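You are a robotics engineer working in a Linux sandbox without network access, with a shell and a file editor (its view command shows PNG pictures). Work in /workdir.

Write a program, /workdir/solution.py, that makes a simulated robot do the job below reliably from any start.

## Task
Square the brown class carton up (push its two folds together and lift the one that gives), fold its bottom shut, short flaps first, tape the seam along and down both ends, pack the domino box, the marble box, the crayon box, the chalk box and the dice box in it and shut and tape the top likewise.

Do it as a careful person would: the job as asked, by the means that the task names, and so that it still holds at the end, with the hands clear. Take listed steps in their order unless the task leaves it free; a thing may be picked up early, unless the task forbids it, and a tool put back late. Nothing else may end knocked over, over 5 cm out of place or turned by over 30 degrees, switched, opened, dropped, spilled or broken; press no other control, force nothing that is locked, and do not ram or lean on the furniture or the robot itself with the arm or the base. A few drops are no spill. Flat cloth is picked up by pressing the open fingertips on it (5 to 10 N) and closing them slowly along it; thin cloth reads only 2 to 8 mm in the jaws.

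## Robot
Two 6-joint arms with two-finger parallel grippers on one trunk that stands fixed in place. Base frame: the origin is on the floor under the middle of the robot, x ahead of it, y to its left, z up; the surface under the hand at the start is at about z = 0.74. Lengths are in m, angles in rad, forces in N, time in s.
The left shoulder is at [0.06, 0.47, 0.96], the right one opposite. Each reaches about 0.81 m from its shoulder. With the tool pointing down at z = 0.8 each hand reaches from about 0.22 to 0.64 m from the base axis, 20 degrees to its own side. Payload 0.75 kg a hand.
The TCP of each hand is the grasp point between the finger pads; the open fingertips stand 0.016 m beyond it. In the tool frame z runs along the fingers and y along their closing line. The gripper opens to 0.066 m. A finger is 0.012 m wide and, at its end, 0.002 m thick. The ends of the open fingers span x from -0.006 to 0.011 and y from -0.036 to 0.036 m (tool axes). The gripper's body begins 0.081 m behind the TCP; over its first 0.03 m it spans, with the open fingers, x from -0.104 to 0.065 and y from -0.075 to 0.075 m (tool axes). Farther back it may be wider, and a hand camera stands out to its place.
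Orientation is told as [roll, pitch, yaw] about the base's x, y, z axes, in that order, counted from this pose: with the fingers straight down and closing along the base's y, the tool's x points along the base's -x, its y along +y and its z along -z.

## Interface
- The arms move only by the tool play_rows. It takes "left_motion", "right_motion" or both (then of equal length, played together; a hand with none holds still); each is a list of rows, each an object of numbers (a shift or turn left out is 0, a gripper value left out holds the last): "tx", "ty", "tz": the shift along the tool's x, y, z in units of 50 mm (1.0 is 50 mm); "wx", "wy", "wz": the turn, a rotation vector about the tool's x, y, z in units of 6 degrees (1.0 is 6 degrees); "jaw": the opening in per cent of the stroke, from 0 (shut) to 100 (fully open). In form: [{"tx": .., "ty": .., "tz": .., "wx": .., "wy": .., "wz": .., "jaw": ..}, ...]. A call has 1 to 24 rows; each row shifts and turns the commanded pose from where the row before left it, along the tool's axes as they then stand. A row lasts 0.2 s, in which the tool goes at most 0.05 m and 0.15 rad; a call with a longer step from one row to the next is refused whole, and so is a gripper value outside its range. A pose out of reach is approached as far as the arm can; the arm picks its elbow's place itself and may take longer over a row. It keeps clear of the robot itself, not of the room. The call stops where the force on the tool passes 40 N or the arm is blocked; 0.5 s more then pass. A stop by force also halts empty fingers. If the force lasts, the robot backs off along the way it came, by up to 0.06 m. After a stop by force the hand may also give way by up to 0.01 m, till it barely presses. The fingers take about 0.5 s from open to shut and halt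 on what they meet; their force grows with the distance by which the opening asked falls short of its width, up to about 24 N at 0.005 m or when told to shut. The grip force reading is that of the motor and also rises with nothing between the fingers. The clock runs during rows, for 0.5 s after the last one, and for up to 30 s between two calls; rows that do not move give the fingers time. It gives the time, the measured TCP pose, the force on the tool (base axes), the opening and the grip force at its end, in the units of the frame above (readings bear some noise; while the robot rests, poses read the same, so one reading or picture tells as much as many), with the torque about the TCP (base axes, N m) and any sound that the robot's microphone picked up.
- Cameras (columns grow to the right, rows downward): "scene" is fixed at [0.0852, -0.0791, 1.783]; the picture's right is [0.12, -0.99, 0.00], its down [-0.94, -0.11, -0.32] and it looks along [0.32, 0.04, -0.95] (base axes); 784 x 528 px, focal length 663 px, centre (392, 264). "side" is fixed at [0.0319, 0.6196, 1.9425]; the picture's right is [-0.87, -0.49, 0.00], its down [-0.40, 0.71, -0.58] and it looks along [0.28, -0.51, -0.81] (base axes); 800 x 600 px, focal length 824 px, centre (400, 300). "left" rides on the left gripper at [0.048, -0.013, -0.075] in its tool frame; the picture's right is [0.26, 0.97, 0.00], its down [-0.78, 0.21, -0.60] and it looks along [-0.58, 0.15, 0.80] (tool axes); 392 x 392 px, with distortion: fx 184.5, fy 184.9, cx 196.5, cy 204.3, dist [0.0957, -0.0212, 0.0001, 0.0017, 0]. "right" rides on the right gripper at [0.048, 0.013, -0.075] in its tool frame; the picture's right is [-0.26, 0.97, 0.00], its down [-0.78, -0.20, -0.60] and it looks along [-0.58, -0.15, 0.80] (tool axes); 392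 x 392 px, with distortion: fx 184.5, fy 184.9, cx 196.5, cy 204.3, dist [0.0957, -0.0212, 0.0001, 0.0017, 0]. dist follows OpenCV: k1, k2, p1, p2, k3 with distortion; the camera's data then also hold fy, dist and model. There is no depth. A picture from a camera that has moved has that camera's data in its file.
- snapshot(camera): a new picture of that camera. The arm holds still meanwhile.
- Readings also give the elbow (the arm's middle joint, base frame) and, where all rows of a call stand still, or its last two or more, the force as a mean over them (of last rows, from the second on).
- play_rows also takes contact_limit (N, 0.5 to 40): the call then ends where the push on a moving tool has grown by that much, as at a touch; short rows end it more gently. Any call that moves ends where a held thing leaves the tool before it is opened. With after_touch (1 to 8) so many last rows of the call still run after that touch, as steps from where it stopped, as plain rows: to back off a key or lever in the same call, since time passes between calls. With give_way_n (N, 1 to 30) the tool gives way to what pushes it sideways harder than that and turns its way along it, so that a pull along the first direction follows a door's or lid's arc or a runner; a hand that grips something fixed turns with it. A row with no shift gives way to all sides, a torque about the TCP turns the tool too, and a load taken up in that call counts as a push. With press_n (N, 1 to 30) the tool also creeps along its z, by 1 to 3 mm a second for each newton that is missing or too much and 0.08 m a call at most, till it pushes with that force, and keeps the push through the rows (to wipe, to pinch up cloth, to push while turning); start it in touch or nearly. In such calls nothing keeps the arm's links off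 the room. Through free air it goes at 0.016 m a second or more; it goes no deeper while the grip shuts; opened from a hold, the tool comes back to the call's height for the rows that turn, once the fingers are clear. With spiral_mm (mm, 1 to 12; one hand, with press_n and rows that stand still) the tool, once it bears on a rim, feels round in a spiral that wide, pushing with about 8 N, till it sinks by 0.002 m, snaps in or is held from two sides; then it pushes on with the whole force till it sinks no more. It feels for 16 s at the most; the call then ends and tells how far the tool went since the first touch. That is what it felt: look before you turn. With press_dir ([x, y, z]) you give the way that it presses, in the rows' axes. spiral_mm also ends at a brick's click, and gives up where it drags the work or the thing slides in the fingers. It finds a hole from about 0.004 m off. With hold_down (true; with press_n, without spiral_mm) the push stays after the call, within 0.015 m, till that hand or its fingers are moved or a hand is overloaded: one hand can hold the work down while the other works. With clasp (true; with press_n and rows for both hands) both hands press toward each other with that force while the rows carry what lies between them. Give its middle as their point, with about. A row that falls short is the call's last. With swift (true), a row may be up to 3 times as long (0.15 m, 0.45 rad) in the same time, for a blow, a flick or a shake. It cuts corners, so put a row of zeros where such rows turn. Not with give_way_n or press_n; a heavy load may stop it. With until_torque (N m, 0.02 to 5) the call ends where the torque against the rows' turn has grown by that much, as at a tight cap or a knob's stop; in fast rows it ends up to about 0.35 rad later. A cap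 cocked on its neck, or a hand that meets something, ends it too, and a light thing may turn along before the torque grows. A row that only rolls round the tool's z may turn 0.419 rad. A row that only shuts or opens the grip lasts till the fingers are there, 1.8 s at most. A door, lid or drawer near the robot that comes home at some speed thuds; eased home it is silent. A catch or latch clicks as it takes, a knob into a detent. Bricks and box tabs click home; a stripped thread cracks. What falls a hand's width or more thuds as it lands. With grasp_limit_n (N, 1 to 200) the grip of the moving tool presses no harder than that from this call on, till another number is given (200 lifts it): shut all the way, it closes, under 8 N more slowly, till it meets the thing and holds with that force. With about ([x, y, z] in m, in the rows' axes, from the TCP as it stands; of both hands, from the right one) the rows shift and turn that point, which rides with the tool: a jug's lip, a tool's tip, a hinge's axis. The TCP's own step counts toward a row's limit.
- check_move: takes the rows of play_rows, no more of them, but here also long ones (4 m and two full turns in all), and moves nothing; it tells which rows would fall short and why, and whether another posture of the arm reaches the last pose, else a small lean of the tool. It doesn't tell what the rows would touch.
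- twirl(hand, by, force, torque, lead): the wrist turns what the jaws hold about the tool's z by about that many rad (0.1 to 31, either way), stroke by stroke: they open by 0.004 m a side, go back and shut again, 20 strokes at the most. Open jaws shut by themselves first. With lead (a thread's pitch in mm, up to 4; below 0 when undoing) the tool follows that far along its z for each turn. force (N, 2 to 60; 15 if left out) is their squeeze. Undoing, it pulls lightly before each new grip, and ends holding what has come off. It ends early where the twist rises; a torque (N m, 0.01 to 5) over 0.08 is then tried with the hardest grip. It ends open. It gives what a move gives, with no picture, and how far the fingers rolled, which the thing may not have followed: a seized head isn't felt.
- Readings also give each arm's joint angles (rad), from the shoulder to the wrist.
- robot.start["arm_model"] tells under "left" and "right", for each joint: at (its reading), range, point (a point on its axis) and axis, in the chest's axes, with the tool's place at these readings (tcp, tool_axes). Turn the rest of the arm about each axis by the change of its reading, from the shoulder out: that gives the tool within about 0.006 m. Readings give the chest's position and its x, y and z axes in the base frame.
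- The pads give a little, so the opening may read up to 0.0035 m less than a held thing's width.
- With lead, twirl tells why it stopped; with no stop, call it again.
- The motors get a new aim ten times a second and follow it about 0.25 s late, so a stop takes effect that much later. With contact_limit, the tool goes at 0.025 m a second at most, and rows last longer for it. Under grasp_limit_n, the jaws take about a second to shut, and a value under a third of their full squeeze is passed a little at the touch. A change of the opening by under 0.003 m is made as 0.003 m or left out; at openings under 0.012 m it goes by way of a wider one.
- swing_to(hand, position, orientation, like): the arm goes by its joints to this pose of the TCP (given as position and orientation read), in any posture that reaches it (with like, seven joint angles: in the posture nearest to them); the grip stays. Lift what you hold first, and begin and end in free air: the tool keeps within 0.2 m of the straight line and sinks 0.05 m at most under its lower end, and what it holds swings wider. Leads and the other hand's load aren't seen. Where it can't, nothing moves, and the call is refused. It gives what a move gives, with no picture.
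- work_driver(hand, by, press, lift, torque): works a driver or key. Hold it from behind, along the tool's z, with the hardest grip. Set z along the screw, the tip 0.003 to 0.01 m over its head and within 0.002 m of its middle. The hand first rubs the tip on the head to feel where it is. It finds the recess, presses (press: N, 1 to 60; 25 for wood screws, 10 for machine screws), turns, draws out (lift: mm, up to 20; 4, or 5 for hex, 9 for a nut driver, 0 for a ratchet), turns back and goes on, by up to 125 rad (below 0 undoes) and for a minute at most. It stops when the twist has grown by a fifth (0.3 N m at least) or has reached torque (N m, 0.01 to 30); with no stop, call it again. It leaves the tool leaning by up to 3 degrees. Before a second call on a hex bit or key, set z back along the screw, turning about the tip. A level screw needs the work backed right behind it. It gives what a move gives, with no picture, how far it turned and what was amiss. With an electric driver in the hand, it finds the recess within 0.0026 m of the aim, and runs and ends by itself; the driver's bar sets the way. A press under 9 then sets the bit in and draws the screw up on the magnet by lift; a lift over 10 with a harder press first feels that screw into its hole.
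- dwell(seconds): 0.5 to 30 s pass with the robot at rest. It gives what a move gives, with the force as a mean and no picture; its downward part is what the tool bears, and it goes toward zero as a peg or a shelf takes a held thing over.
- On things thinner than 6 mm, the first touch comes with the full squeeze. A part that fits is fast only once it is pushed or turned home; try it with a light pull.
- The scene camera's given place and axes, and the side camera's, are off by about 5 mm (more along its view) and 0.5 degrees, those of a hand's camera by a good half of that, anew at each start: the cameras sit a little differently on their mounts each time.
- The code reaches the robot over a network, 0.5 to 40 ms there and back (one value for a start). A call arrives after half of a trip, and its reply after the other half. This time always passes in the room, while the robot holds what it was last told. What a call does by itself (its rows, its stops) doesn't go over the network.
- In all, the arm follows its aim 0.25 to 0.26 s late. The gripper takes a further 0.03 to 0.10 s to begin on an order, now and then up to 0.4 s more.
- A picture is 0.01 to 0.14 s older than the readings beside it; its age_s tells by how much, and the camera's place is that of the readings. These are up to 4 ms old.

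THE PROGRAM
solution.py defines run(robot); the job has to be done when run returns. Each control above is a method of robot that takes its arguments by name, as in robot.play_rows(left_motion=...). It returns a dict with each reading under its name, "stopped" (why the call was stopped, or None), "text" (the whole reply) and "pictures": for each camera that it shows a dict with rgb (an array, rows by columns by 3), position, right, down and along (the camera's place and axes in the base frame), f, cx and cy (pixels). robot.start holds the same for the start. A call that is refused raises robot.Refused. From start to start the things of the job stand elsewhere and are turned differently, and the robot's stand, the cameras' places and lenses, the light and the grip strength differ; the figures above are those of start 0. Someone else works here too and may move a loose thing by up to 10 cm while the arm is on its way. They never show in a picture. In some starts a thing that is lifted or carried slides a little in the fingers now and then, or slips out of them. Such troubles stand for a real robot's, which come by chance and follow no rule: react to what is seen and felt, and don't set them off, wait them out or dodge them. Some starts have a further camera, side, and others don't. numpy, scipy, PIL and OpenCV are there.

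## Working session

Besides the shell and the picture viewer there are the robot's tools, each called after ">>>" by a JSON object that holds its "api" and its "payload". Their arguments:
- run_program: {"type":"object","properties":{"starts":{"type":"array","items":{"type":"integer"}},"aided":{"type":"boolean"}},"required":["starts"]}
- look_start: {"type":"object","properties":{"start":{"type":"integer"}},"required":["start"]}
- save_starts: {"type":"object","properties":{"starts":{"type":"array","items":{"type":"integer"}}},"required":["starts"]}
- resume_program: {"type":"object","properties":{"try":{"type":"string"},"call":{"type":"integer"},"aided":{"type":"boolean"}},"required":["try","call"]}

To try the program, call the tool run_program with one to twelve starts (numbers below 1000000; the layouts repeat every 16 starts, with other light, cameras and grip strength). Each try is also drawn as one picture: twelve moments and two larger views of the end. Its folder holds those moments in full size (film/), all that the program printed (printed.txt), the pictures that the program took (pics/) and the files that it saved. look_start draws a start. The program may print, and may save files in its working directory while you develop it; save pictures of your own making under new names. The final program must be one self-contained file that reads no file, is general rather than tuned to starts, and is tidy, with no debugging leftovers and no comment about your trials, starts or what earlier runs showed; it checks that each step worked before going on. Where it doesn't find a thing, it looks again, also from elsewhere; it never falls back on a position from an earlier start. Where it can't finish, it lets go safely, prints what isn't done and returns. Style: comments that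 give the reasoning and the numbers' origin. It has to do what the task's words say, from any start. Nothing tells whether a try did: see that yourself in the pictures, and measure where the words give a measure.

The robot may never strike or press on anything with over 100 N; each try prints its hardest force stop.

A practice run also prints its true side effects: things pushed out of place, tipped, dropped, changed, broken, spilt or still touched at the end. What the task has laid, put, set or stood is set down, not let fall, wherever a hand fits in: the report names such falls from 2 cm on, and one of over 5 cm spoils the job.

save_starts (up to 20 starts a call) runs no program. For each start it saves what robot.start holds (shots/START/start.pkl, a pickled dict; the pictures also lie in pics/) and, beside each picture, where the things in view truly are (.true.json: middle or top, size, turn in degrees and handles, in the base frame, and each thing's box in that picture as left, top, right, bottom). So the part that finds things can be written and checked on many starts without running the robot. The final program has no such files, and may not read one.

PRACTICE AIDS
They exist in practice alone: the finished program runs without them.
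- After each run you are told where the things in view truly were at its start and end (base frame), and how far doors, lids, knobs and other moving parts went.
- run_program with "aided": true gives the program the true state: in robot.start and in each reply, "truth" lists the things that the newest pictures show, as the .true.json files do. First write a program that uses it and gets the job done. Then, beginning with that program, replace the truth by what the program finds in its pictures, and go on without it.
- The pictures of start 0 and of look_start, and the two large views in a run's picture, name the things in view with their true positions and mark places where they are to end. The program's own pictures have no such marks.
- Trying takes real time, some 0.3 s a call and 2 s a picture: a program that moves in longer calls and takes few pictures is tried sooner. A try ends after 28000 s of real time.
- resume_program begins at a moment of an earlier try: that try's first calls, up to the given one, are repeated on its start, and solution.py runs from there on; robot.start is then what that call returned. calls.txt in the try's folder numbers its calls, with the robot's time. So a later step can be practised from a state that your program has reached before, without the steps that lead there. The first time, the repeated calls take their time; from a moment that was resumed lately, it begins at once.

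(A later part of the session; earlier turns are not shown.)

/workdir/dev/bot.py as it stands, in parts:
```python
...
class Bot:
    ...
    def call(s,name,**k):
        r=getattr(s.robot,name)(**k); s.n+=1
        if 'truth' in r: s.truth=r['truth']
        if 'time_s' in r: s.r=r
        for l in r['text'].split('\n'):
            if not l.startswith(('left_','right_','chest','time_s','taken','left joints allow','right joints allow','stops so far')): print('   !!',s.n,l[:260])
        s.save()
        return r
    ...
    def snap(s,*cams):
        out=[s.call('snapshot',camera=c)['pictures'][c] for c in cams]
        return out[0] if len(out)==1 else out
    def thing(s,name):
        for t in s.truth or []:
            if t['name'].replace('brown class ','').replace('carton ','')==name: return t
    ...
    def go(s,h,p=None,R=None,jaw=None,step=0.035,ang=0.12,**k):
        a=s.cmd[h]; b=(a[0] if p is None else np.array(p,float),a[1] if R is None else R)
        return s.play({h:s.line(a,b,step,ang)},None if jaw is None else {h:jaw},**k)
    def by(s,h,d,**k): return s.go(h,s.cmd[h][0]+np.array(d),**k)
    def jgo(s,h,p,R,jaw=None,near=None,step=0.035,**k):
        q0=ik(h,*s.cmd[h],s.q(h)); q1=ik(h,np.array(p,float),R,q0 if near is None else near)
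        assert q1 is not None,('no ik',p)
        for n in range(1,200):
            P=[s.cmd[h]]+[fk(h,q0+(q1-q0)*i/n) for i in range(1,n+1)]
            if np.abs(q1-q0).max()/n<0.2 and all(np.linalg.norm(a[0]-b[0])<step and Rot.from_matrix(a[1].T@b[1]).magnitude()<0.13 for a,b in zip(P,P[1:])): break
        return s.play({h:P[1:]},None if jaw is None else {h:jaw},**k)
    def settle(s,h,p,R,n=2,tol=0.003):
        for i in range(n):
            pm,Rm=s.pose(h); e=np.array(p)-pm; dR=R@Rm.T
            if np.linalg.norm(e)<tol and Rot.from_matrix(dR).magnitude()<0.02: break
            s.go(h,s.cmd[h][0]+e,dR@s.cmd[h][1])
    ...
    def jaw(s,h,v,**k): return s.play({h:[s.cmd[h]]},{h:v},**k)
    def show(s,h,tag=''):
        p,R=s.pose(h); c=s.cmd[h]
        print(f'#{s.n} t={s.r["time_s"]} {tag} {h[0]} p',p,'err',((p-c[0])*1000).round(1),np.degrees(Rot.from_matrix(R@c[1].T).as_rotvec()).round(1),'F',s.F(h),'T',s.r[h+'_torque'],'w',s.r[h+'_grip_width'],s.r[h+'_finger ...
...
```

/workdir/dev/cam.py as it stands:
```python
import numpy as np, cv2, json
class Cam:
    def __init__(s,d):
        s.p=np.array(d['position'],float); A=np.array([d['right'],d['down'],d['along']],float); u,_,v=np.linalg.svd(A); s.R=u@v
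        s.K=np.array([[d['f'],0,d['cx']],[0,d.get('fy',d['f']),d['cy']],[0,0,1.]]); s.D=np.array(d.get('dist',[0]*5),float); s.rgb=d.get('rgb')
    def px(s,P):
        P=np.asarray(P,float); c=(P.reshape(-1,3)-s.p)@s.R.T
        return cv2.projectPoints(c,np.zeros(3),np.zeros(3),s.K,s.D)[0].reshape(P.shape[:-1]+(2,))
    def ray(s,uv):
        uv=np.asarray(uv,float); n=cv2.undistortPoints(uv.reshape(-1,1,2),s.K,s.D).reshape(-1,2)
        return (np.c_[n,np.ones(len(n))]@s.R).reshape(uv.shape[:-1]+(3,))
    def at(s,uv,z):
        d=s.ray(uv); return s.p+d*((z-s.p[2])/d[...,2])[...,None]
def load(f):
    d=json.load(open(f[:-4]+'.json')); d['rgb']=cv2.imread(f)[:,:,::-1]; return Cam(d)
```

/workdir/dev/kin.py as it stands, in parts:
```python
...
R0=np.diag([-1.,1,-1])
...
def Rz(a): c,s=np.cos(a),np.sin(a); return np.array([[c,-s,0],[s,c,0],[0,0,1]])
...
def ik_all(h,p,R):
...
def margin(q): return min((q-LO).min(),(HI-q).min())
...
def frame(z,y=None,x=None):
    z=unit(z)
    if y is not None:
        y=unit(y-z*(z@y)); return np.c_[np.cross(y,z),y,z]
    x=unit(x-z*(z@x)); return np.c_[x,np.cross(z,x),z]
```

>>> {"api": "run_program", "payload": {"starts": [0], "aided": true}}

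```text
start 0: the program ran to its end; ended at 33 s after 31 calls; force stops 0; side effects: class gun is still touched; picture: runs/022_start0/film.png
truly, at the start (base frame, m): brown class carton middle [0.387, -0.092, 0.742], turned -76.0 degrees; domino box middle [0.543, 0.148, 0.767], turned 0.0 degrees; brown class carton inside top [0.344, -0.103, 0.828], turned -76.0 degrees; marble box middle [0.41, 0.13, 0.768], turned -7.0 degrees; crayon box middle [0.422, 0.299, 0.763], turned -5.0 degrees; chalk box middle [0.549, 0.248, 0.762], turned 2.0 degrees; dice box middle [0.419, 0.213, 0.765], turned -1.0 degrees; brown class carton left bottom flap middle [0.292, -0.079, 0.749], turned to 0.0 degrees (shut 90.0, open 0.0); brown class carton front bottom flap middle [0.296, -0.114, 0.742], turned to 0.0 degrees (shut 90.0, open 0.0); brown class carton left wall middle [0.379, -0.058, 0.749], turned to 2.0 degrees (shut 90.0, open 0.0); goods board middle [0.485, 0.211, 0.744], turned -93.0 degrees; brown class carton back bottom flap middle [0.337, -0.279, 0.752], turned to 0.0 degrees (shut 90.0, open 0.0); brown class carton back wall middle [0.428, -0.257, 0.752], turned to 178.0 degrees (shut 90.0, open 0.0); brown class carton left top flap middle [0.466, -0.036, 0.749], turned to 0.0 degrees (shut 90.0, open 0.0); brown class carton front top flap middle [0.479, -0.07, 0.742], turned to 0.0 degrees (shut 90.0, open 0.0); brown class carton back top flap middle [0.519, -0.234, 0.752], turned to 0.0 degrees (shut 90.0, open 0.0)
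truly, at the end (base frame, m): brown class carton middle [0.331, -0.076, 0.742], turned -55.0 degrees; domino box middle [0.543, 0.148, 0.767], turned 0.0 degrees; brown class carton inside top [0.295, -0.102, 0.828], turned -55.0 degrees; marble box middle [0.41, 0.13, 0.768], turned -7.0 degrees; crayon box middle [0.422, 0.299, 0.763], turned -5.0 degrees; chalk box middle [0.549, 0.248, 0.762], turned 2.0 degrees; dice box middle [0.419, 0.213, 0.765], turned -1.0 degrees; blue tape gun middle [0.489, -0.167, 0.958], turned 41.0 degrees; brown class carton back wall middle [0.428, -0.216, 0.752], turned to 178.0 degrees (shut 90.0, open 0.0); brown class carton back top flap middle [0.505, -0.162, 0.751], turned to 0.1 degrees (shut 90.0, open 0.0); brown class carton left top flap middle [0.385, 0.004, 0.749], turned to 0.0 degrees (shut 90.0, open 0.0); brown class carton back bottom flap middle [0.351, -0.27, 0.752], turned to 0.0 degrees (shut 90.0, open 0.0); brown class carton front top flap middle [0.408, -0.023, 0.742], turned to 0.0 degrees (shut 90.0, open 0.0); goods board middle [0.485, 0.211, 0.744], turned -93.0 degrees; brown class carton left wall middle [0.311, -0.048, 0.749], turned to 2.0 degrees (shut 90.0, open 0.0); brown class carton front bottom flap middle [0.254, -0.13, 0.742], turned to 0.0 degrees (shut 90.0, open 0.0)
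truly, parts that move: brown class carton left bottom flap turns from 90 (shut) to 0 (open) degrees: 0 at the start, 0 to 0 on the way, 0 at the end; brown class carton front bottom flap turns from 90 (shut) to 0 (open) degrees: 0 at the start, 0 to 0 on the way, 0 at the end; brown class carton left wall turns from 90 (shut) to 0 (open) degrees: 2 at the start, 2 to 2 on the way, 2 at the end; brown class carton back bottom flap turns from 90 (shut) to 0 (open) degrees: 0 at the start, 0 to 0 on the way, 0 at the end; brown class carton back wall turns from 90 (shut) to 0 (open) degrees: 178 at the start, 178 to 178 on the way, 178 at the end; brown class carton left top flap turns from 90 (shut) to 0 (open) degrees: 0 at the start, 0 to 0 on the way, 0 at the end; brown class carton front top flap turns from 90 (shut) to 0 (open) degrees: 0 at the start, 0 to 0 on the way, 0 at the end; brown class carton back top flap turns from 90 (shut) to 0 (open) degrees: 0 at the start, 0 to 0.1 on the way, 0.1 at the end
rce: [-0.39, -0.01, -0.21]
left_torque: [0.01, -0.02, 0.06]
left_grip_width: 0.0659
left_finger_force: 0.0
left_joint angles: [0.709, 0.131, 0.0, 1.553, 0.003, 1.471, 0.705]
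left_elbow: [0.135, 0.4059, 1.2499]
right_position: [0.378, -0.5896, 0.763]
right_orientation: [0.005, -0.002, 0.07]
right_contact_force: [-1.1, -0.2, 3.4]
right_mean force: [-0.44, -0.07, 3.53]
right_torque: [-0.08, -0.03, 0.04]
right_grip_width: 0.0236
right_finger_force: 23.6
right_joint angles: [-0.363, 0.405, 0.0, 2.147, 0.009, 0.59, -0.44]
right_elbow: [0.2219, -0.5309, 1.2121]
chest position: [0.0, 0.0001, 0.9599]
chest axes: [[1.0, 0.0, 0.0], [0.0, 1.0, -0.0001], [0.0, 0.0001, 1.0]]
#12 t=10.8  r p [ 0.378 -0.59   0.763] err [ 3.8  5.1 -0.5] [ 1.1 -0.4  0.2] F [-0.44 -0.07  3.53] T [-0.08, -0.03, 0.04] w 0.0236 23.6
[([0.452, -0.561, 0.769], 10.0, 0)]
#15 t=12.6  r p [ 0.369 -0.586  0.802] err [ -5.5   8.6 -11.7] [1.9 1.5 0.4] F [ 0.7  0.2 -5.3] T [-0.14, 0.0, 0.04] w 0.0219 24.3
[([0.448, -0.566, 0.795], 4.0, 10)]
#18 t=13.8  r p [ 0.37  -0.589  0.9  ] err [ -4.    5.8 -13.7] [2.  1.8 0.2] F [-0.1  0.  -5.3] T [-0.16, 0.14, 0.01] w 0.0219 24.3
[([0.441, -0.567, 0.854], 5.0, 38)]
time_s: 19.3
left_position: [0.3589, 0.2136, 1.0161]
left_orientation: [0.007, 0.012, -0.002]
left_contact_force: [0.2, 0.9, 0.0]
left_mean force: [-0.2, 0.05, -0.09]
left_torque: [-0.01, 0.02, -0.02]
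left_grip_width: 0.0659
left_finger_force: 0.1
left_joint angles: [0.707, 0.131, 0.0, 1.553, 0.003, 1.471, 0.705]
left_elbow: [0.135, 0.4059, 1.2499]
right_position: [0.3706, -0.5901, 0.9026]
right_orientation: [0.017, 0.032, 0.072]
right_contact_force: [1.2, -0.2, -3.9]
right_mean force: [1.16, -0.3, -4.45]
right_torque: [-0.09, 0.25, 0.0]
right_grip_width: 0.0217
right_finger_force: 23.8
right_joint angles: [-0.37, 0.077, 0.0, 2.028, 0.002, 1.075, -0.443]
right_elbow: [0.137, -0.5002, 1.2552]
chest position: [0.0, -0.0, 0.9599]
chest axes: [[1.0, 0.0, 0.0], [0.0, 1.0, 0.0001], [0.0, -0.0001, 1.0]]
#21 t=19.3  r p [ 0.371 -0.59   0.903] err [ -3.6   4.6 -10.9] [1.7 1.6 0.3] F [ 1.16 -0.3  -4.45] T [-0.09, 0.25, 0.0] w 0.0217 23.8
[([0.441, -0.569, 0.855], 5.0, 38)]
#24 t=22.9  r p [ 0.419 -0.2    0.999] err [-1.3  0.2 -1.4] [-0.8  1.1  0.4] F [-0.7  0.3 -3.9] T [-0.31, 0.31, -0.04] w 0.0219 24.1
[([0.489, -0.163, 0.961], 44.0, 115)]
#29 t=33.2  r p [ 0.419 -0.2    0.998] err [-1.3  0.3 -2. ] [-0.4  1.8  0.3] F [-0.31 -0.1  -3.19] T [-0.24, 0.32, -0.01] w 0.0219 24.1
[([0.489, -0.167, 0.958], 41.0, 114)]
```

```bash
cd /workdir; head -20 runs/022_start0/printed.txt; python dev/mont.py 022 4 1.0 right left
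```

```text
{'name': 'blue tape gun', 'centre': [0.452, -0.559, 0.769], 'size': [0.307, 0.125, 0.058], 'yaw': 10.0, 'tilt': 0, 'foot_top_z': [0.74, 0.798], 'handles': [[0.363, -0.592, 0.769]]}
#9 t=8.1  r p [ 0.378 -0.59   0.764] err [3.7 5.  0.6] [ 1.2 -0.3  0.1] F [0.3 0.4 1.6] T [0.02, 0.06, -0.01] w 0.0659 0.0
#11 t=9.2  r p [ 0.378 -0.59   0.763] err [ 3.8  5.1 -0.5] [ 1.  -0.4  0.2] F [ 0.37 -0.11  2.47] T [-0.07, -0.04, 0.05] w 0.0236 23.5
time_s: 10.8
left_position: [0.3588, 0.2136, 1.016]
left_orientation: [0.007, 0.012, -0.002]
left_contact_force: [0.4, -0.5, -0.4]
left_mean force: [-0.39, -0.01, -0.21]
left_torque: [0.01, -0.02, 0.06]
left_grip_width: 0.0659
left_finger_force: 0.0
left_joint angles: [0.709, 0.131, 0.0, 1.553, 0.003, 1.471, 0.705]
left_elbow: [0.135, 0.4059, 1.2499]
right_position: [0.378, -0.5896, 0.763]
right_orientation: [0.005, -0.002, 0.07]
right_contact_force: [-1.1, -0.2, 3.4]
right_mean force: [-0.44, -0.07, 3.53]
right_torque: [-0.08, -0.03, 0.04]
right_grip_width: 0.0236
right_finger_force: 23.6
/workdir/runs/022_start0 11 (1176, 1568, 3)
```

View /workdir/v/m.png

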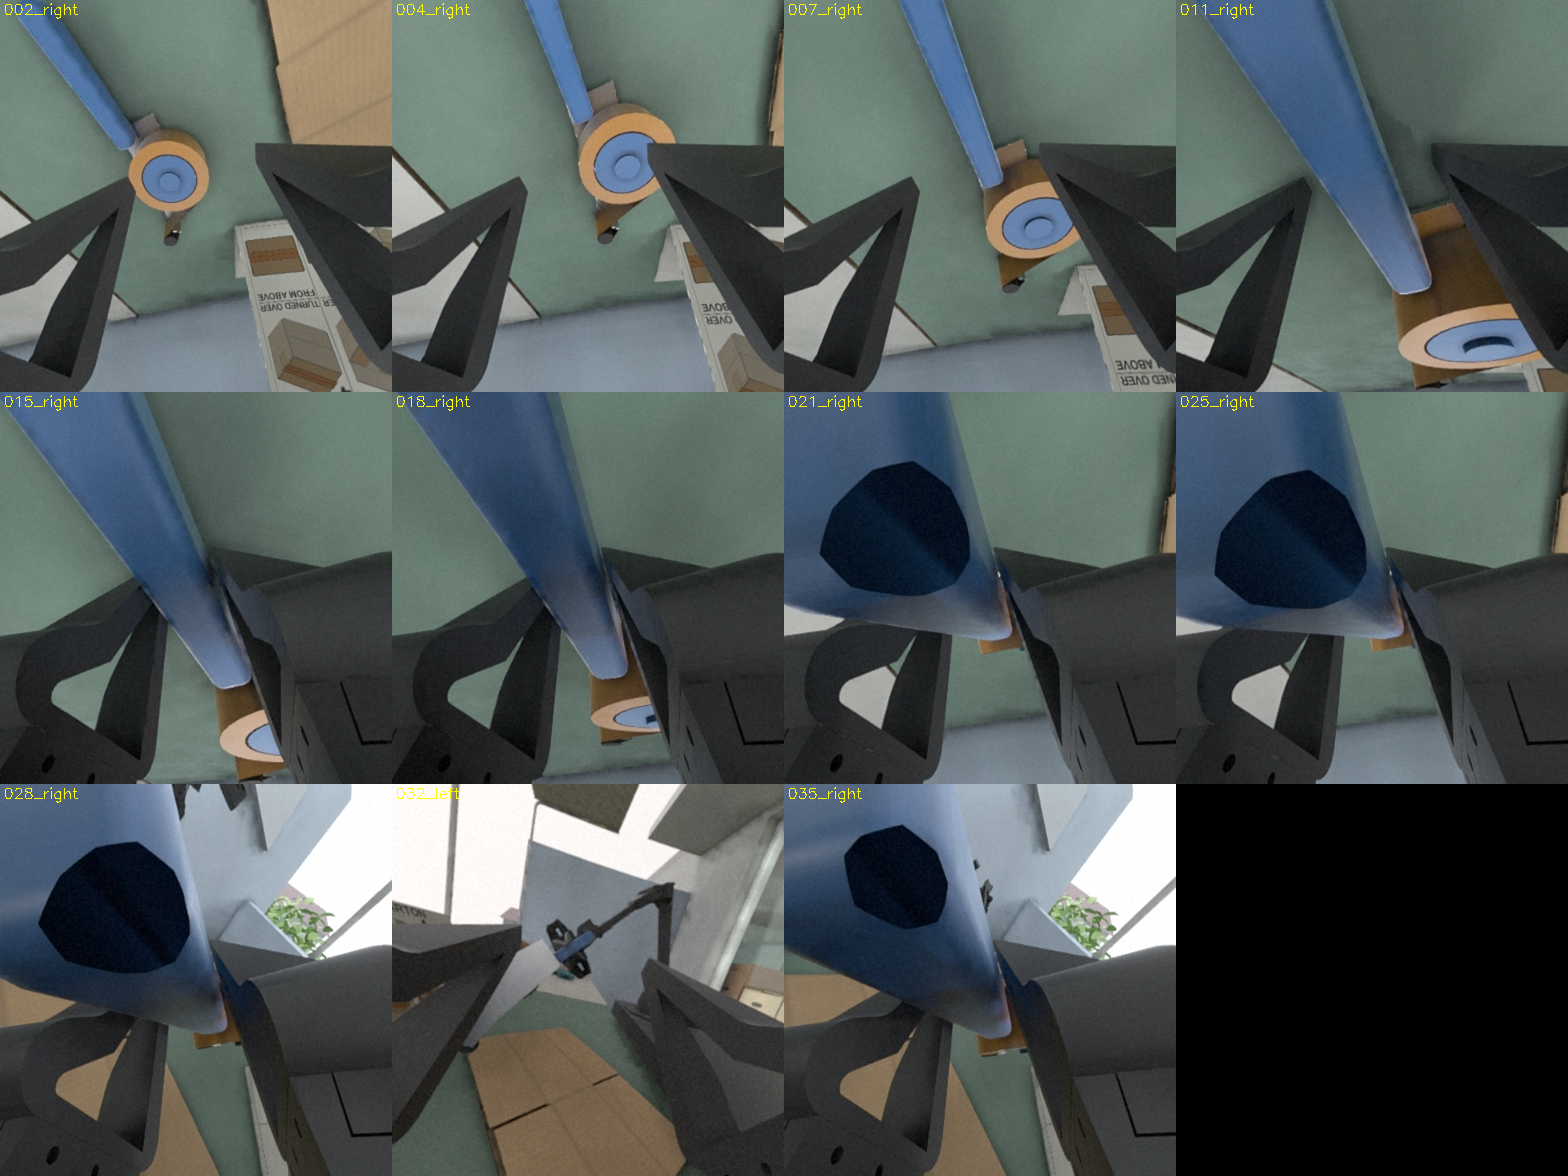

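```bash
cd /workdir; python - <<'E'
import sys; sys.path.insert(0,'dev')
from cam import *
np.set_printoptions(precision=3,suppress=True)
hp=np.array([0.363,-0.592,0.769]); a=np.radians(4); u=np.array([np.cos(a),np.sin(a),0]); v=np.array([-u[1],u[0],0])
for f,pts in (('002',[((169,182),0.80),((171,238),0.795),((128,147),0.785)]),('004',[((628-392,167),0.80),((604-392,236),0.795),((583-392,122),0.785)]),('007',[((1038-784,229),0.80),((1010-784,286),0.795),((993-784,186),0.785)])):
    c=load(f'runs/022_start0/pics/{f}_right.png')
    for p,z in pts:
        P=c.at(np.array(p,float),z); print(f,P,((P-hp)@u).round(3),((P-hp)@v).round(3))
E
CROP=380,60,700,300 python dev/mont.py 022 3 1.6 side
```

```text
002 [ 0.478 -0.551  0.8  ] 0.117 0.033
002 [ 0.585 -0.586  0.795] 0.222 -0.01
002 [ 0.425 -0.588  0.785] 0.062 -0.0
004 [ 0.475 -0.547  0.8  ] 0.115 0.037
004 [ 0.581 -0.588  0.795] 0.218 -0.011
004 [ 0.424 -0.587  0.785] 0.061 0.001
007 [ 0.474 -0.545  0.8  ] 0.114 0.039
007 [ 0.578 -0.582  0.795] 0.215 -0.005
007 [ 0.425 -0.582  0.785] 0.062 0.006
/workdir/runs/022_start0 6 (768, 1536, 3)
```

View /workdir/v/m.png

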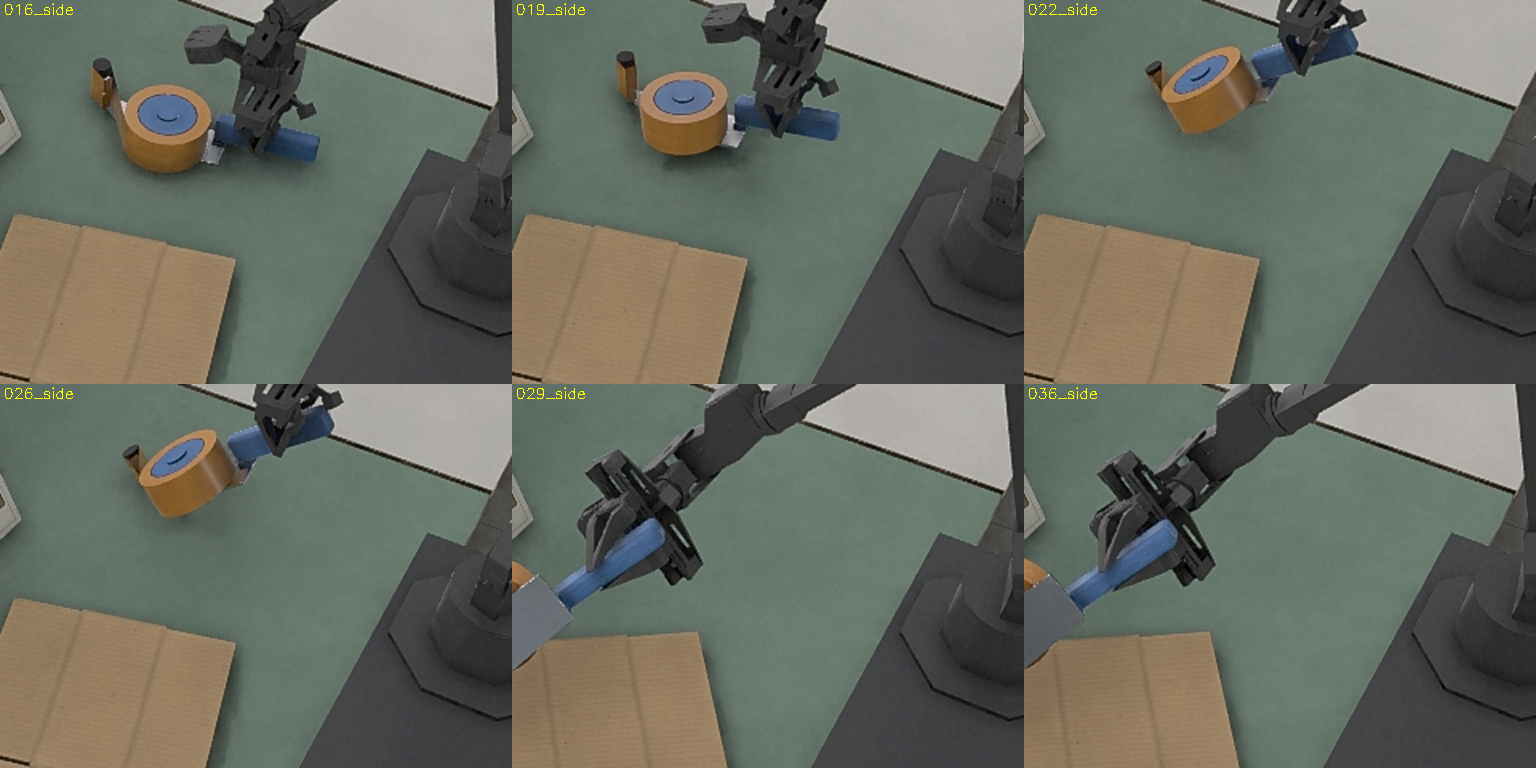

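```bash
cd /workdir; cat > solution.py <<'E'
import sys; sys.path.insert(0,'/workdir/dev')
from bot import *
def run(robot):
    b=Bot(robot); h='right'
    b.go(h,[0.42,-0.5,0.95],R0)
    def gun(c='side'):
        b.snap(c); g=b.thing('blue tape gun')
        if g is None: b.snap('right'); g=b.thing('blue tape gun')
        return g
    for lean,uu,flip in ((0,-0.068,1),(25,-0.072,1),(35,-0.075,-1),(45,-0.078,-1)):
        g=gun('right'); hp=np.array(g['handles'][0]); a=np.radians(g['yaw']-6); u=np.array([np.cos(a),np.sin(a),0])
        l=np.radians(lean); R=frame(-Z*np.cos(l)+u*np.sin(l),x=-u*flip); p=hp+u*(0.116+uu); p[2]=0.761
        b.jgo(h,p+Z*0.12,R,jaw=70); b.go(h,p+Z*0.04); b.settle(h,p+Z*0.04,R); b.by(h,-Z*0.042,step=0.015); b.jaw(h,0); b.show(h,lean)
        def rep(): 
            t=gun(); print('   ',b.n,t and (t['centre'],t['yaw'],t['tilt']))
        rep(); b.by(h,Z*0.09,step=0.01); rep(); b.call('dwell',seconds=5); rep(); b.show(h); b.snap('right')
        b.by(h,-Z*0.088,step=0.01); b.jaw(h,70); b.by(h,Z*0.12)
E
```

```text
(no output)
```

>>> {"api": "run_program", "payload": {"starts": [0], "aided": true}}

```text
start 0: the program ran to its end; ended at 86 s after 64 calls; force stops 0; side effects: none; picture: runs/023_start0/film.png
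truly, at the start (base frame, m): brown class carton middle [0.387, -0.092, 0.742], turned -76.0 degrees; domino box middle [0.543, 0.148, 0.767], turned 0.0 degrees; brown class carton inside top [0.344, -0.103, 0.828], turned -76.0 degrees; marble box middle [0.41, 0.13, 0.768], turned -7.0 degrees; crayon box middle [0.422, 0.299, 0.763], turned -5.0 degrees; chalk box middle [0.549, 0.248, 0.762], turned 2.0 degrees; dice box middle [0.419, 0.213, 0.765], turned -1.0 degrees; brown class carton left bottom flap middle [0.292, -0.079, 0.749], turned to 0.0 degrees (shut 90.0, open 0.0); brown class carton front bottom flap middle [0.296, -0.114, 0.742], turned to 0.0 degrees (shut 90.0, open 0.0); brown class carton left wall middle [0.379, -0.058, 0.749], turned to 2.0 degrees (shut 90.0, open 0.0); goods board middle [0.485, 0.211, 0.744], turned -93.0 degrees; brown class carton back bottom flap middle [0.337, -0.279, 0.752], turned to 0.0 degrees (shut 90.0, open 0.0); brown class carton back wall middle [0.428, -0.257, 0.752], turned to 178.0 degrees (shut 90.0, open 0.0); brown class carton left top flap middle [0.466, -0.036, 0.749], turned to 0.0 degrees (shut 90.0, open 0.0); brown class carton front top flap middle [0.479, -0.07, 0.742], turned to 0.0 degrees (shut 90.0, open 0.0); brown class carton back top flap middle [0.519, -0.234, 0.752], turned to 0.0 degrees (shut 90.0, open 0.0)
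truly, at the end (base frame, m): brown class carton middle [0.387, -0.092, 0.742], turned -76.0 degrees; domino box middle [0.543, 0.148, 0.767], turned 0.0 degrees; brown class carton inside top [0.344, -0.103, 0.828], turned -76.0 degrees; marble box middle [0.41, 0.13, 0.768], turned -7.0 degrees; crayon box middle [0.422, 0.299, 0.763], turned -5.0 degrees; chalk box middle [0.549, 0.248, 0.762], turned 2.0 degrees; dice box middle [0.419, 0.213, 0.765], turned -1.0 degrees; blue tape gun middle [0.45, -0.628, 0.769], turned -19.0 degrees; goods board middle [0.485, 0.211, 0.744], turned -93.0 degrees; brown class carton right bottom flap middle [0.349, -0.313, 0.745], turned to -0.0 degrees (shut 90.0, open 0.0); brown class carton right wall middle [0.436, -0.291, 0.745], turned to 2.0 degrees (shut 90.0, open 0.0); brown class carton back bottom flap middle [0.337, -0.279, 0.752], turned to 0.0 degrees (shut 90.0, open 0.0); brown class carton left wall middle [0.379, -0.058, 0.749], turned to 2.0 degrees (shut 90.0, open 0.0); brown class carton left top flap middle [0.466, -0.036, 0.749], turned to 0.0 degrees (shut 90.0, open 0.0); brown class carton back wall middle [0.428, -0.257, 0.752], turned to 178.0 degrees (shut 90.0, open 0.0); brown class carton left bottom flap middle [0.292, -0.079, 0.749], turned to 0.0 degrees (shut 90.0, open 0.0)
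truly, parts that move: brown class carton left bottom flap turns from 90 (shut) to 0 (open) degrees: 0 at the start, 0 to 0 on the way, 0 at the end; brown class carton front bottom flap turns from 90 (shut) to 0 (open) degrees: 0 at the start, 0 to 0 on the way, 0 at the end; brown class carton left wall turns from 90 (shut) to 0 (open) degrees: 2 at the start, 2 to 2 on the way, 2 at the end; brown class carton back bottom flap turns from 90 (shut) to 0 (open) degrees: 0 at the start, 0 to 0 on the way, 0 at the end; brown class carton back wall turns from 90 (shut) to 0 (open) degrees: 178 at the start, 178 to 178 on the way, 178 at the end; brown class carton left top flap turns from 90 (shut) to 0 (open) degrees: 0 at the start, 0 to 0 on the way, 0 at the end; brown class carton front top flap turns from 90 (shut) to 0 (open) degrees: 0 at the start, 0 to 0 on the way, 0 at the end; brown class carton back top flap turns from 90 (shut) to 0 (open) degrees: 0 at the start, 0 to 0 on the way, 0 at the end
#7 t=8.8 0 r p [ 0.412 -0.584  0.76 ] err [3.5 6.2 1. ] [ 0.9 -0.4  0.8] F [-1.36  0.28 11.29] T [0.01, 0.1, 0.12] w 0.0232 23.9
    8 ([0.453, -0.561, 0.769], 10.0, 0)
    10 ([0.449, -0.564, 0.823], 4.0, 22)
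    12 ([0.45, -0.564, 0.824], 4.0, 23)
#12 t=16.7  r p [ 0.404 -0.583  0.836] err [ -5.2   7.  -13.4] [1.6 1.4 0.5] F [ 0.28  0.1  -5.19] T [-0.12, 0.07, 0.05] w 0.0217 20.5
#22 t=27.9 25 r p [ 0.407 -0.591  0.759] err [4.1 7.1 0.4] [ 1.2 -0.6  0.3] F [-0.28 -0.01  4.68] T [0.19, -0.12, 0.08] w 0.022 23.9
    23 ([0.457, -0.582, 0.769], 0.0, 0)
    25 ([0.452, -0.58, 0.831], -1.0, 17)
    27 ([0.453, -0.581, 0.832], -1.0, 16)
#27 t=35.8  r p [ 0.397 -0.589  0.834] err [ -6.6   8.6 -14.1] [1.8 1.5 0.6] F [ 0.33  0.06 -6.3 ] T [-0.12, 0.3, -0.03] w 0.0219 23.6
#39 t=52.6 35 r p [ 0.4   -0.599  0.757] err [ 2.3 11.4 -0.9] [ 1.1 -0.2  1.2] F [-2.38  3.19  5.96] T [-0.19, -0.07, -0.12] w 0.0217 24.1
    40 ([0.459, -0.601, 0.769], -9.0, 0)
    42 ([0.456, -0.606, 0.835], -11.0, 12)
    44 ([0.458, -0.607, 0.838], -11.0, 12)
#44 t=60.6  r p [ 0.394 -0.602  0.835] err [ -4.    8.6 -13.4] [1.7 1.4 0.5] F [ 0.83 -0.1  -4.86] T [-0.06, 0.38, -0.03] w 0.0217 24.4
#55 t=73.4 45 r p [ 0.393 -0.616  0.757] err [ 1.6  7.4 -2.2] [1.1 0.2 0.5] F [-0.96  0.96  1.98] T [0.1, 0.0, 0.13] w 0.0219 23.4
    56 ([0.452, -0.628, 0.769], -17.0, 0)
    58 ([0.45, -0.629, 0.847], -18.0, 3)
    60 ([0.449, -0.629, 0.847], -18.0, 3)
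#60 t=81.3  r p [ 0.389 -0.618  0.838] err [ -2.5   6.  -11.3] [1.2 1.5 0.6] F [ 1.19 -0.67 -6.53] T [0.02, 0.33, -0.03] w 0.0217 24.1
```

```bash
cd /workdir; CROP=420,20,680,240 python dev/mont.py 023 4 1.5 side; cp v/m.png v/m1.png; SL=1::2 python dev/mont.py 023 4 1 right; python -c "
import cv2,numpy as np
a=cv2.imread('v/m1.png');b=cv2.imread('v/m.png')[:,:a.shape[1]]; cv2.imwrite('v/m.png',np.vstack([a,b]))"
```

```text
/workdir/runs/023_start0 12 (990, 1560, 3)
/workdir/runs/023_start0 4 (392, 1568, 3)
```

View /workdir/v/m.png

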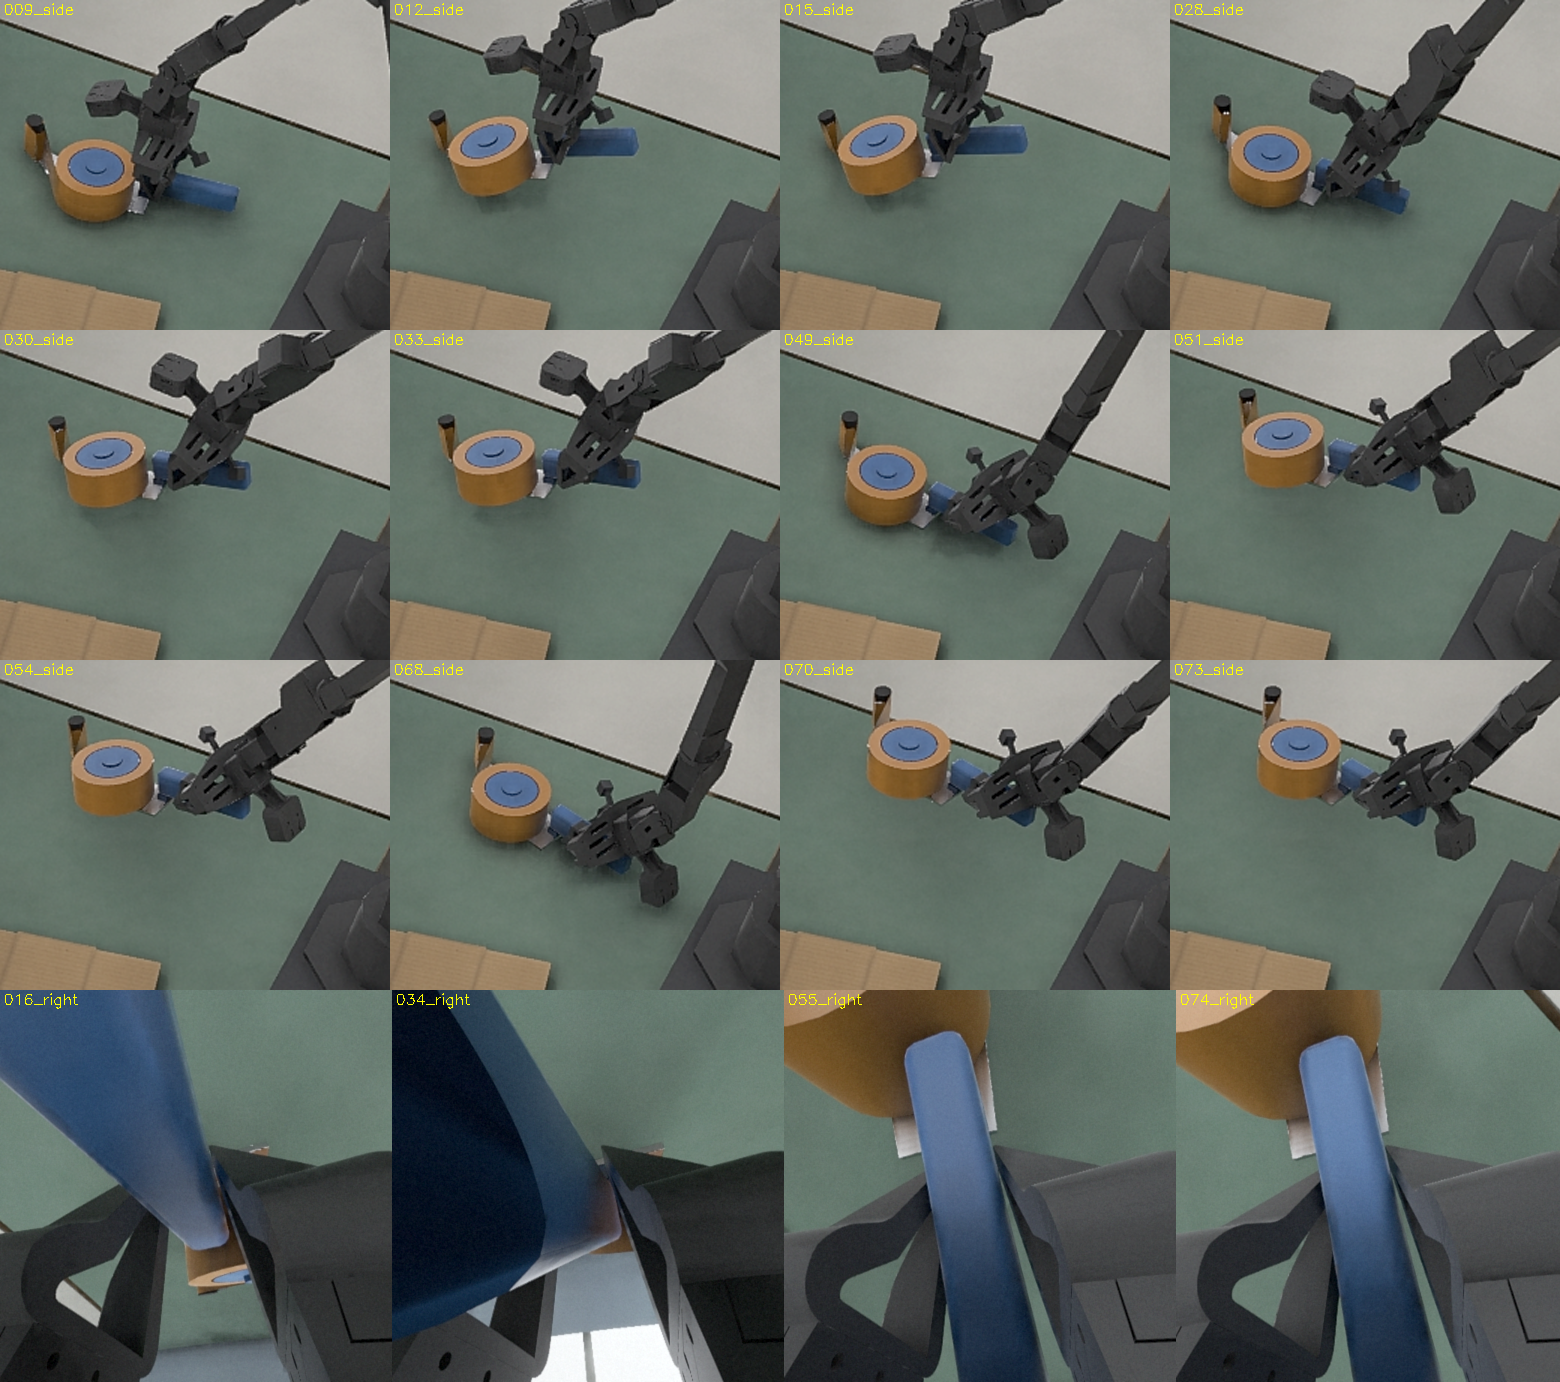

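```bash
cd /workdir; cat > dev/gun.py <<'E'
from kin import *
LEAN=np.radians(46)
RT=frame(-Z*np.cos(LEAN)+X*np.sin(LEAN),x=X)   # tool in gun frame (u,v,n)
PT=np.array([0.038-0.216,0.033,-0.010])           # TCP from the roller's middle
def tool(roller,G): return roller+G@PT, G@RT
def upright(t,psi):
    psi=np.radians(psi); u=-np.cos(psi)*t-np.sin(psi)*Z; n=np.cross(Z,t); return np.c_[u,np.cross(n,u),n]
def pick(b,h='right'):
    b.snap('right'); g=b.thing('blue tape gun')
    hp=np.array(g['handles'][0]); a=np.radians(g['yaw']); G=Rz(a); ro=hp+G@np.array([0.216,-0.033,0])
    p,R=tool(ro,G)
    b.jgo(h,p+Z*0.12,R,jaw=70); b.go(h,p+Z*0.04); b.settle(h,p+Z*0.04,R); b.by(h,-Z*0.041,step=0.015); b.jaw(h,0); b.show(h)
    b.by(h,Z*0.2,step=0.02)
    return ro,G
E
cat > solution.py <<'E'
import sys; sys.path.insert(0,'/workdir/dev')
from bot import *
from gun import *
def run(robot):
    b=Bot(robot); h='right'
    b.go(h,[0.42,-0.5,0.95],R0); pick(b)
    t=-X; ro=np.array([0.51,-0.22,0.81])
    b.jgo(h,*tool(ro+Z*0.1,upright(t,45))); b.go(h,*tool(ro,upright(t,45))); b.settle(h,*tool(ro,upright(t,45)))
    RL=frame(-Z-Y*1.0,x=Z); b.jgo('left',[0.44,-0.03,0.8],RL); b.go('left',[0.44,-0.03,0.755]); b.show('left')
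    def rep(t=''):
        b.snap('left','side'); b.show(h,t); g=b.thing('blue tape gun'); print('    ',g and (g['centre'],g['yaw'],g['tilt']),[x for x in b.truth if 'tape' in x['name'] and 'gun' not in x['name']])
    rep()
    for i in range(4): b.by(h,-Z*0.016,step=0.005); rep('down')
    for i in range(4): b.by(h,-X*0.025,step=0.005); rep('pull')
E
```

```text
(no output)
```

>>> {"api": "run_program", "payload": {"starts": [0], "aided": true}}

```text
start 0: the program crashed; ended at 24 s after 11 calls; force stops 0; side effects: class gun is still touched; picture: runs/024_start0/film.png
truly, at the start (base frame, m): brown class carton middle [0.387, -0.092, 0.742], turned -76.0 degrees; domino box middle [0.543, 0.148, 0.767], turned 0.0 degrees; brown class carton inside top [0.344, -0.103, 0.828], turned -76.0 degrees; marble box middle [0.41, 0.13, 0.768], turned -7.0 degrees; crayon box middle [0.422, 0.299, 0.763], turned -5.0 degrees; chalk box middle [0.549, 0.248, 0.762], turned 2.0 degrees; dice box middle [0.419, 0.213, 0.765], turned -1.0 degrees; brown class carton left bottom flap middle [0.292, -0.079, 0.749], turned to 0.0 degrees (shut 90.0, open 0.0); brown class carton front bottom flap middle [0.296, -0.114, 0.742], turned to 0.0 degrees (shut 90.0, open 0.0); brown class carton left wall middle [0.379, -0.058, 0.749], turned to 2.0 degrees (shut 90.0, open 0.0); goods board middle [0.485, 0.211, 0.744], turned -93.0 degrees; brown class carton back bottom flap middle [0.337, -0.279, 0.752], turned to 0.0 degrees (shut 90.0, open 0.0); brown class carton back wall middle [0.428, -0.257, 0.752], turned to 178.0 degrees (shut 90.0, open 0.0); brown class carton left top flap middle [0.466, -0.036, 0.749], turned to 0.0 degrees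 (shut 90.0, open 0.0); brown class carton front top flap middle [0.479, -0.07, 0.742], turned to 0.0 degrees (shut 90.0, open 0.0); brown class carton back top flap middle [0.519, -0.234, 0.752], turned to 0.0 degrees (shut 90.0, open 0.0)
truly, at the end (base frame, m): brown class carton middle [0.387, -0.092, 0.742], turned -76.0 degrees; domino box middle [0.543, 0.148, 0.767], turned 0.0 degrees; brown class carton inside top [0.344, -0.103, 0.828], turned -76.0 degrees; marble box middle [0.41, 0.13, 0.768], turned -7.0 degrees; crayon box middle [0.422, 0.299, 0.763], turned -5.0 degrees; chalk box middle [0.549, 0.248, 0.762], turned 2.0 degrees; dice box middle [0.419, 0.213, 0.765], turned -1.0 degrees; blue tape gun middle [0.462, -0.232, 1.013], turned -1.0 degrees; goods board middle [0.485, 0.211, 0.744], turned -93.0 degrees; brown class carton back wall middle [0.428, -0.257, 0.752], turned to 178.0 degrees (shut 90.0, open 0.0); brown class carton back bottom flap middle [0.337, -0.279, 0.752], turned to 0.0 degrees (shut 90.0, open 0.0); brown class carton back top flap middle [0.519, -0.234, 0.752], turned to 0.0 degrees (shut 90.0, open 0.0); brown class carton left wall middle [0.379, -0.058, 0.749], turned to 2.0 degrees (shut 90.0, open 0.0); brown class carton front bottom flap middle [0.296, -0.114, 0.742], turned to 0.0 degrees (shut 90.0, open 0.0); brown class carton front top flap middle [0.479, -0.07, 0.742], turned to 0.0 degrees (shut 90.0, open 0.0); brown class carton left bottom flap middle [0.292, -0.079, 0.749], turned to 0.0 degrees (shut 90.0, open 0.0)
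truly, parts that move: brown class carton left bottom flap turns from 90 (shut) to 0 (open) degrees: 0 at the start, 0 to 0 on the way, 0 at the end; brown class carton front bottom flap turns from 90 (shut) to 0 (open) degrees: 0 at the start, 0 to 0 on the way, 0 at the end; brown class carton left wall turns from 90 (shut) to 0 (open) degrees: 2 at the start, 2 to 2 on the way, 2 at the end; brown class carton back bottom flap turns from 90 (shut) to 0 (open) degrees: 0 at the start, 0 to 0 on the way, 0 at the end; brown class carton back wall turns from 90 (shut) to 0 (open) degrees: 178 at the start, 178 to 178 on the way, 178 at the end; brown class carton left top flap turns from 90 (shut) to 0 (open) degrees: 0 at the start, 0 to 0 on the way, 0 at the end; brown class carton front top flap turns from 90 (shut) to 0 (open) degrees: 0 at the start, 0 to 0 on the way, 0 at the end; brown class carton back top flap turns from 90 (shut) to 0 (open) degrees: 0 at the start, 0 to 0 on the way, 0 at the end
#8 t=13.2  r p [ 0.399 -0.582  0.756] err [ 2.   7.6 -1.7] [ 1.4 -0.1  0.3] F [-1.77  1.04  2.04] T [0.12, -0.05, 0.14] w 0.0219 24.2
Traceback (most recent call last):
  File "solution.py", line 8, in run
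    b.jgo(h,*tool(ro+Z*0.1,upright(t,45))); b.go(h,*tool(ro,upright(t,45))); b.settle(h,*tool(ro,upright(t,45)))
                                            ~~~~^^^^^^^^^^^^^^^^^^^^^^^^^^^
  File "/workdir/dev/bot.py", line 72, in go
    return s.play({h:s.line(a,b,step,ang)},None if jaw is None else {h:jaw},**k)
           ~~~~~~^^^^^^^^^^^^^^^^^^^^^^^^^^^^^^^^^^^^^^^^^^^^^^^^^^^^^^^^^^^^^^^
  File "/workdir/dev/bot.py", line 49, in play
    assert margin(q1)>0,('limit',h,i,q1)
           ^^^^^^^^^^^^
AssertionError: ('limit', 'right', 2, array([ 0.458, -0.03 ,  2.334,  1.892,  0.433, -3.146]))
```

```bash
cd /workdir; cat > dev/t1.py <<'E'
from gun import *
np.set_printoptions(precision=2,suppress=True,linewidth=170)
def path(m,t,top,p0=95,p1=15,p2=65):
    P=[]
    for z in np.linspace(-0.05,0.011,3): P.append((m-t*0.135+Z*(top+z),p0))
    for s in np.linspace(0,1,12): P.append((m+t*(-0.135+0.27*s)+Z*(top+0.011),p0+(p1-p0)*s))
    for z in np.linspace(0,-0.065,3): P.append((m+t*0.135+Z*(top+z),p1))
    for s in np.linspace(0,1,6): P.append((m+t*0.14+Z*(top-0.065),p1+(p2-p1)*s))
    return [tool(r,upright(t,ps)) for r,ps in P]
def score(h,P):
    best=[]
    for k in (0,1):
        S=[ik_all(h,*x) for x in P]
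        if not all(S): return None
        Q=np.array([s[k] for s in S]); Qu=np.unwrap(Q,axis=0)
        best.append((min(margin(q) for q in Qu),np.abs(Q[:,4]).min(),Qu))
    return best
if __name__=='__main__':
  for az in (90,110,130,150,165,180,195,210,230,250,270):
    t=np.array([np.cos(np.radians(az)),np.sin(np.radians(az)),0])
    for m in ((0.40,-0.15),(0.42,-0.25)):
        o=[]
        for top in (0.93,0.85):
            s=score('right',path(np.array([*m,0]),t,top))
            o.append('unreach' if s is None else ' '.join('m%.2f s%.2f'%x[:2] for x in s))
        print(az,m,o)
E
cd dev; python t1.py
```

```text
90 (0.4, -0.15) ['unreach', 'unreach']
90 (0.42, -0.25) ['unreach', 'unreach']
110 (0.4, -0.15) ['unreach', 'unreach']
110 (0.42, -0.25) ['m0.04 s0.69 m-1.47 s0.69', 'm-0.13 s0.47 m-1.42 s0.47']
130 (0.4, -0.15) ['m0.19 s0.77 m-1.45 s0.77', 'm0.03 s0.53 m-1.43 s0.53']
130 (0.42, -0.25) ['m0.55 s0.74 m-1.43 s0.74', 'm0.37 s0.47 m-1.44 s0.47']
150 (0.4, -0.15) ['m0.64 s0.68 m-1.53 s0.68', 'm0.45 s0.42 m-1.56 s0.42']
150 (0.42, -0.25) ['m0.76 s0.59 m-1.56 s0.59', 'm0.62 s0.33 m-1.59 s0.33']
165 (0.4, -0.15) ['m0.51 s0.53 m-1.68 s0.53', 'm0.61 s0.28 m-1.74 s0.28']
165 (0.42, -0.25) ['m0.49 s0.47 m-1.66 s0.47', 'm0.44 s0.17 m-1.78 s0.17']
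180 (0.4, -0.15) ['unreach', 'unreach']
180 (0.42, -0.25) ['unreach', 'm-5.13 s0.07 m-1.99 s0.07']
195 (0.4, -0.15) ['unreach', 'unreach']
195 (0.42, -0.25) ['unreach', 'unreach']
210 (0.4, -0.15) ['unreach', 'unreach']
210 (0.42, -0.25) ['unreach', 'unreach']
230 (0.4, -0.15) ['unreach', 'unreach']
230 (0.42, -0.25) ['unreach', 'unreach']
250 (0.4, -0.15) ['unreach', 'unreach']
250 (0.42, -0.25) ['unreach', 'unreach']
270 (0.4, -0.15) ['unreach', 'unreach']
270 (0.42, -0.25) ['unreach', 'unreach']
```

```bash
cd /workdir; cat > solution.py <<'E'
import sys; sys.path.insert(0,'/workdir/dev')
from bot import *
from gun import *
def run(robot):
    b=Bot(robot); h='right'; b.load('024_start0',9)
    t=Rz(np.radians(145))@X; ro=np.array([0.50,-0.22,0.81]); G=upright(t,50)
    b.jgo(h,*tool(ro+Z*0.1,G)); b.go(h,*tool(ro,G)); b.settle(h,*tool(ro,G))
    RL=frame(-Z-Y*1.0+X*0.3,x=Z); b.jgo('left',[0.47,-0.03,0.8],RL); b.go('left',[0.47,-0.03,0.753]); b.show('left')
    def rep(t=''):
        b.snap('left','side'); b.show(h,t); g=b.thing('blue tape gun'); print('    ',g and (g['centre'],g['yaw'],g['tilt']),[x for x in b.truth if 'tape' in x['name'] and 'gun' not in x['name']])
    rep()
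    for i in range(4): b.by(h,-Z*0.016,step=0.005); rep('down')
    for i in range(3): b.by(h,t*0.025,step=0.005); rep('pull')
E
```

```text
(no output)
```

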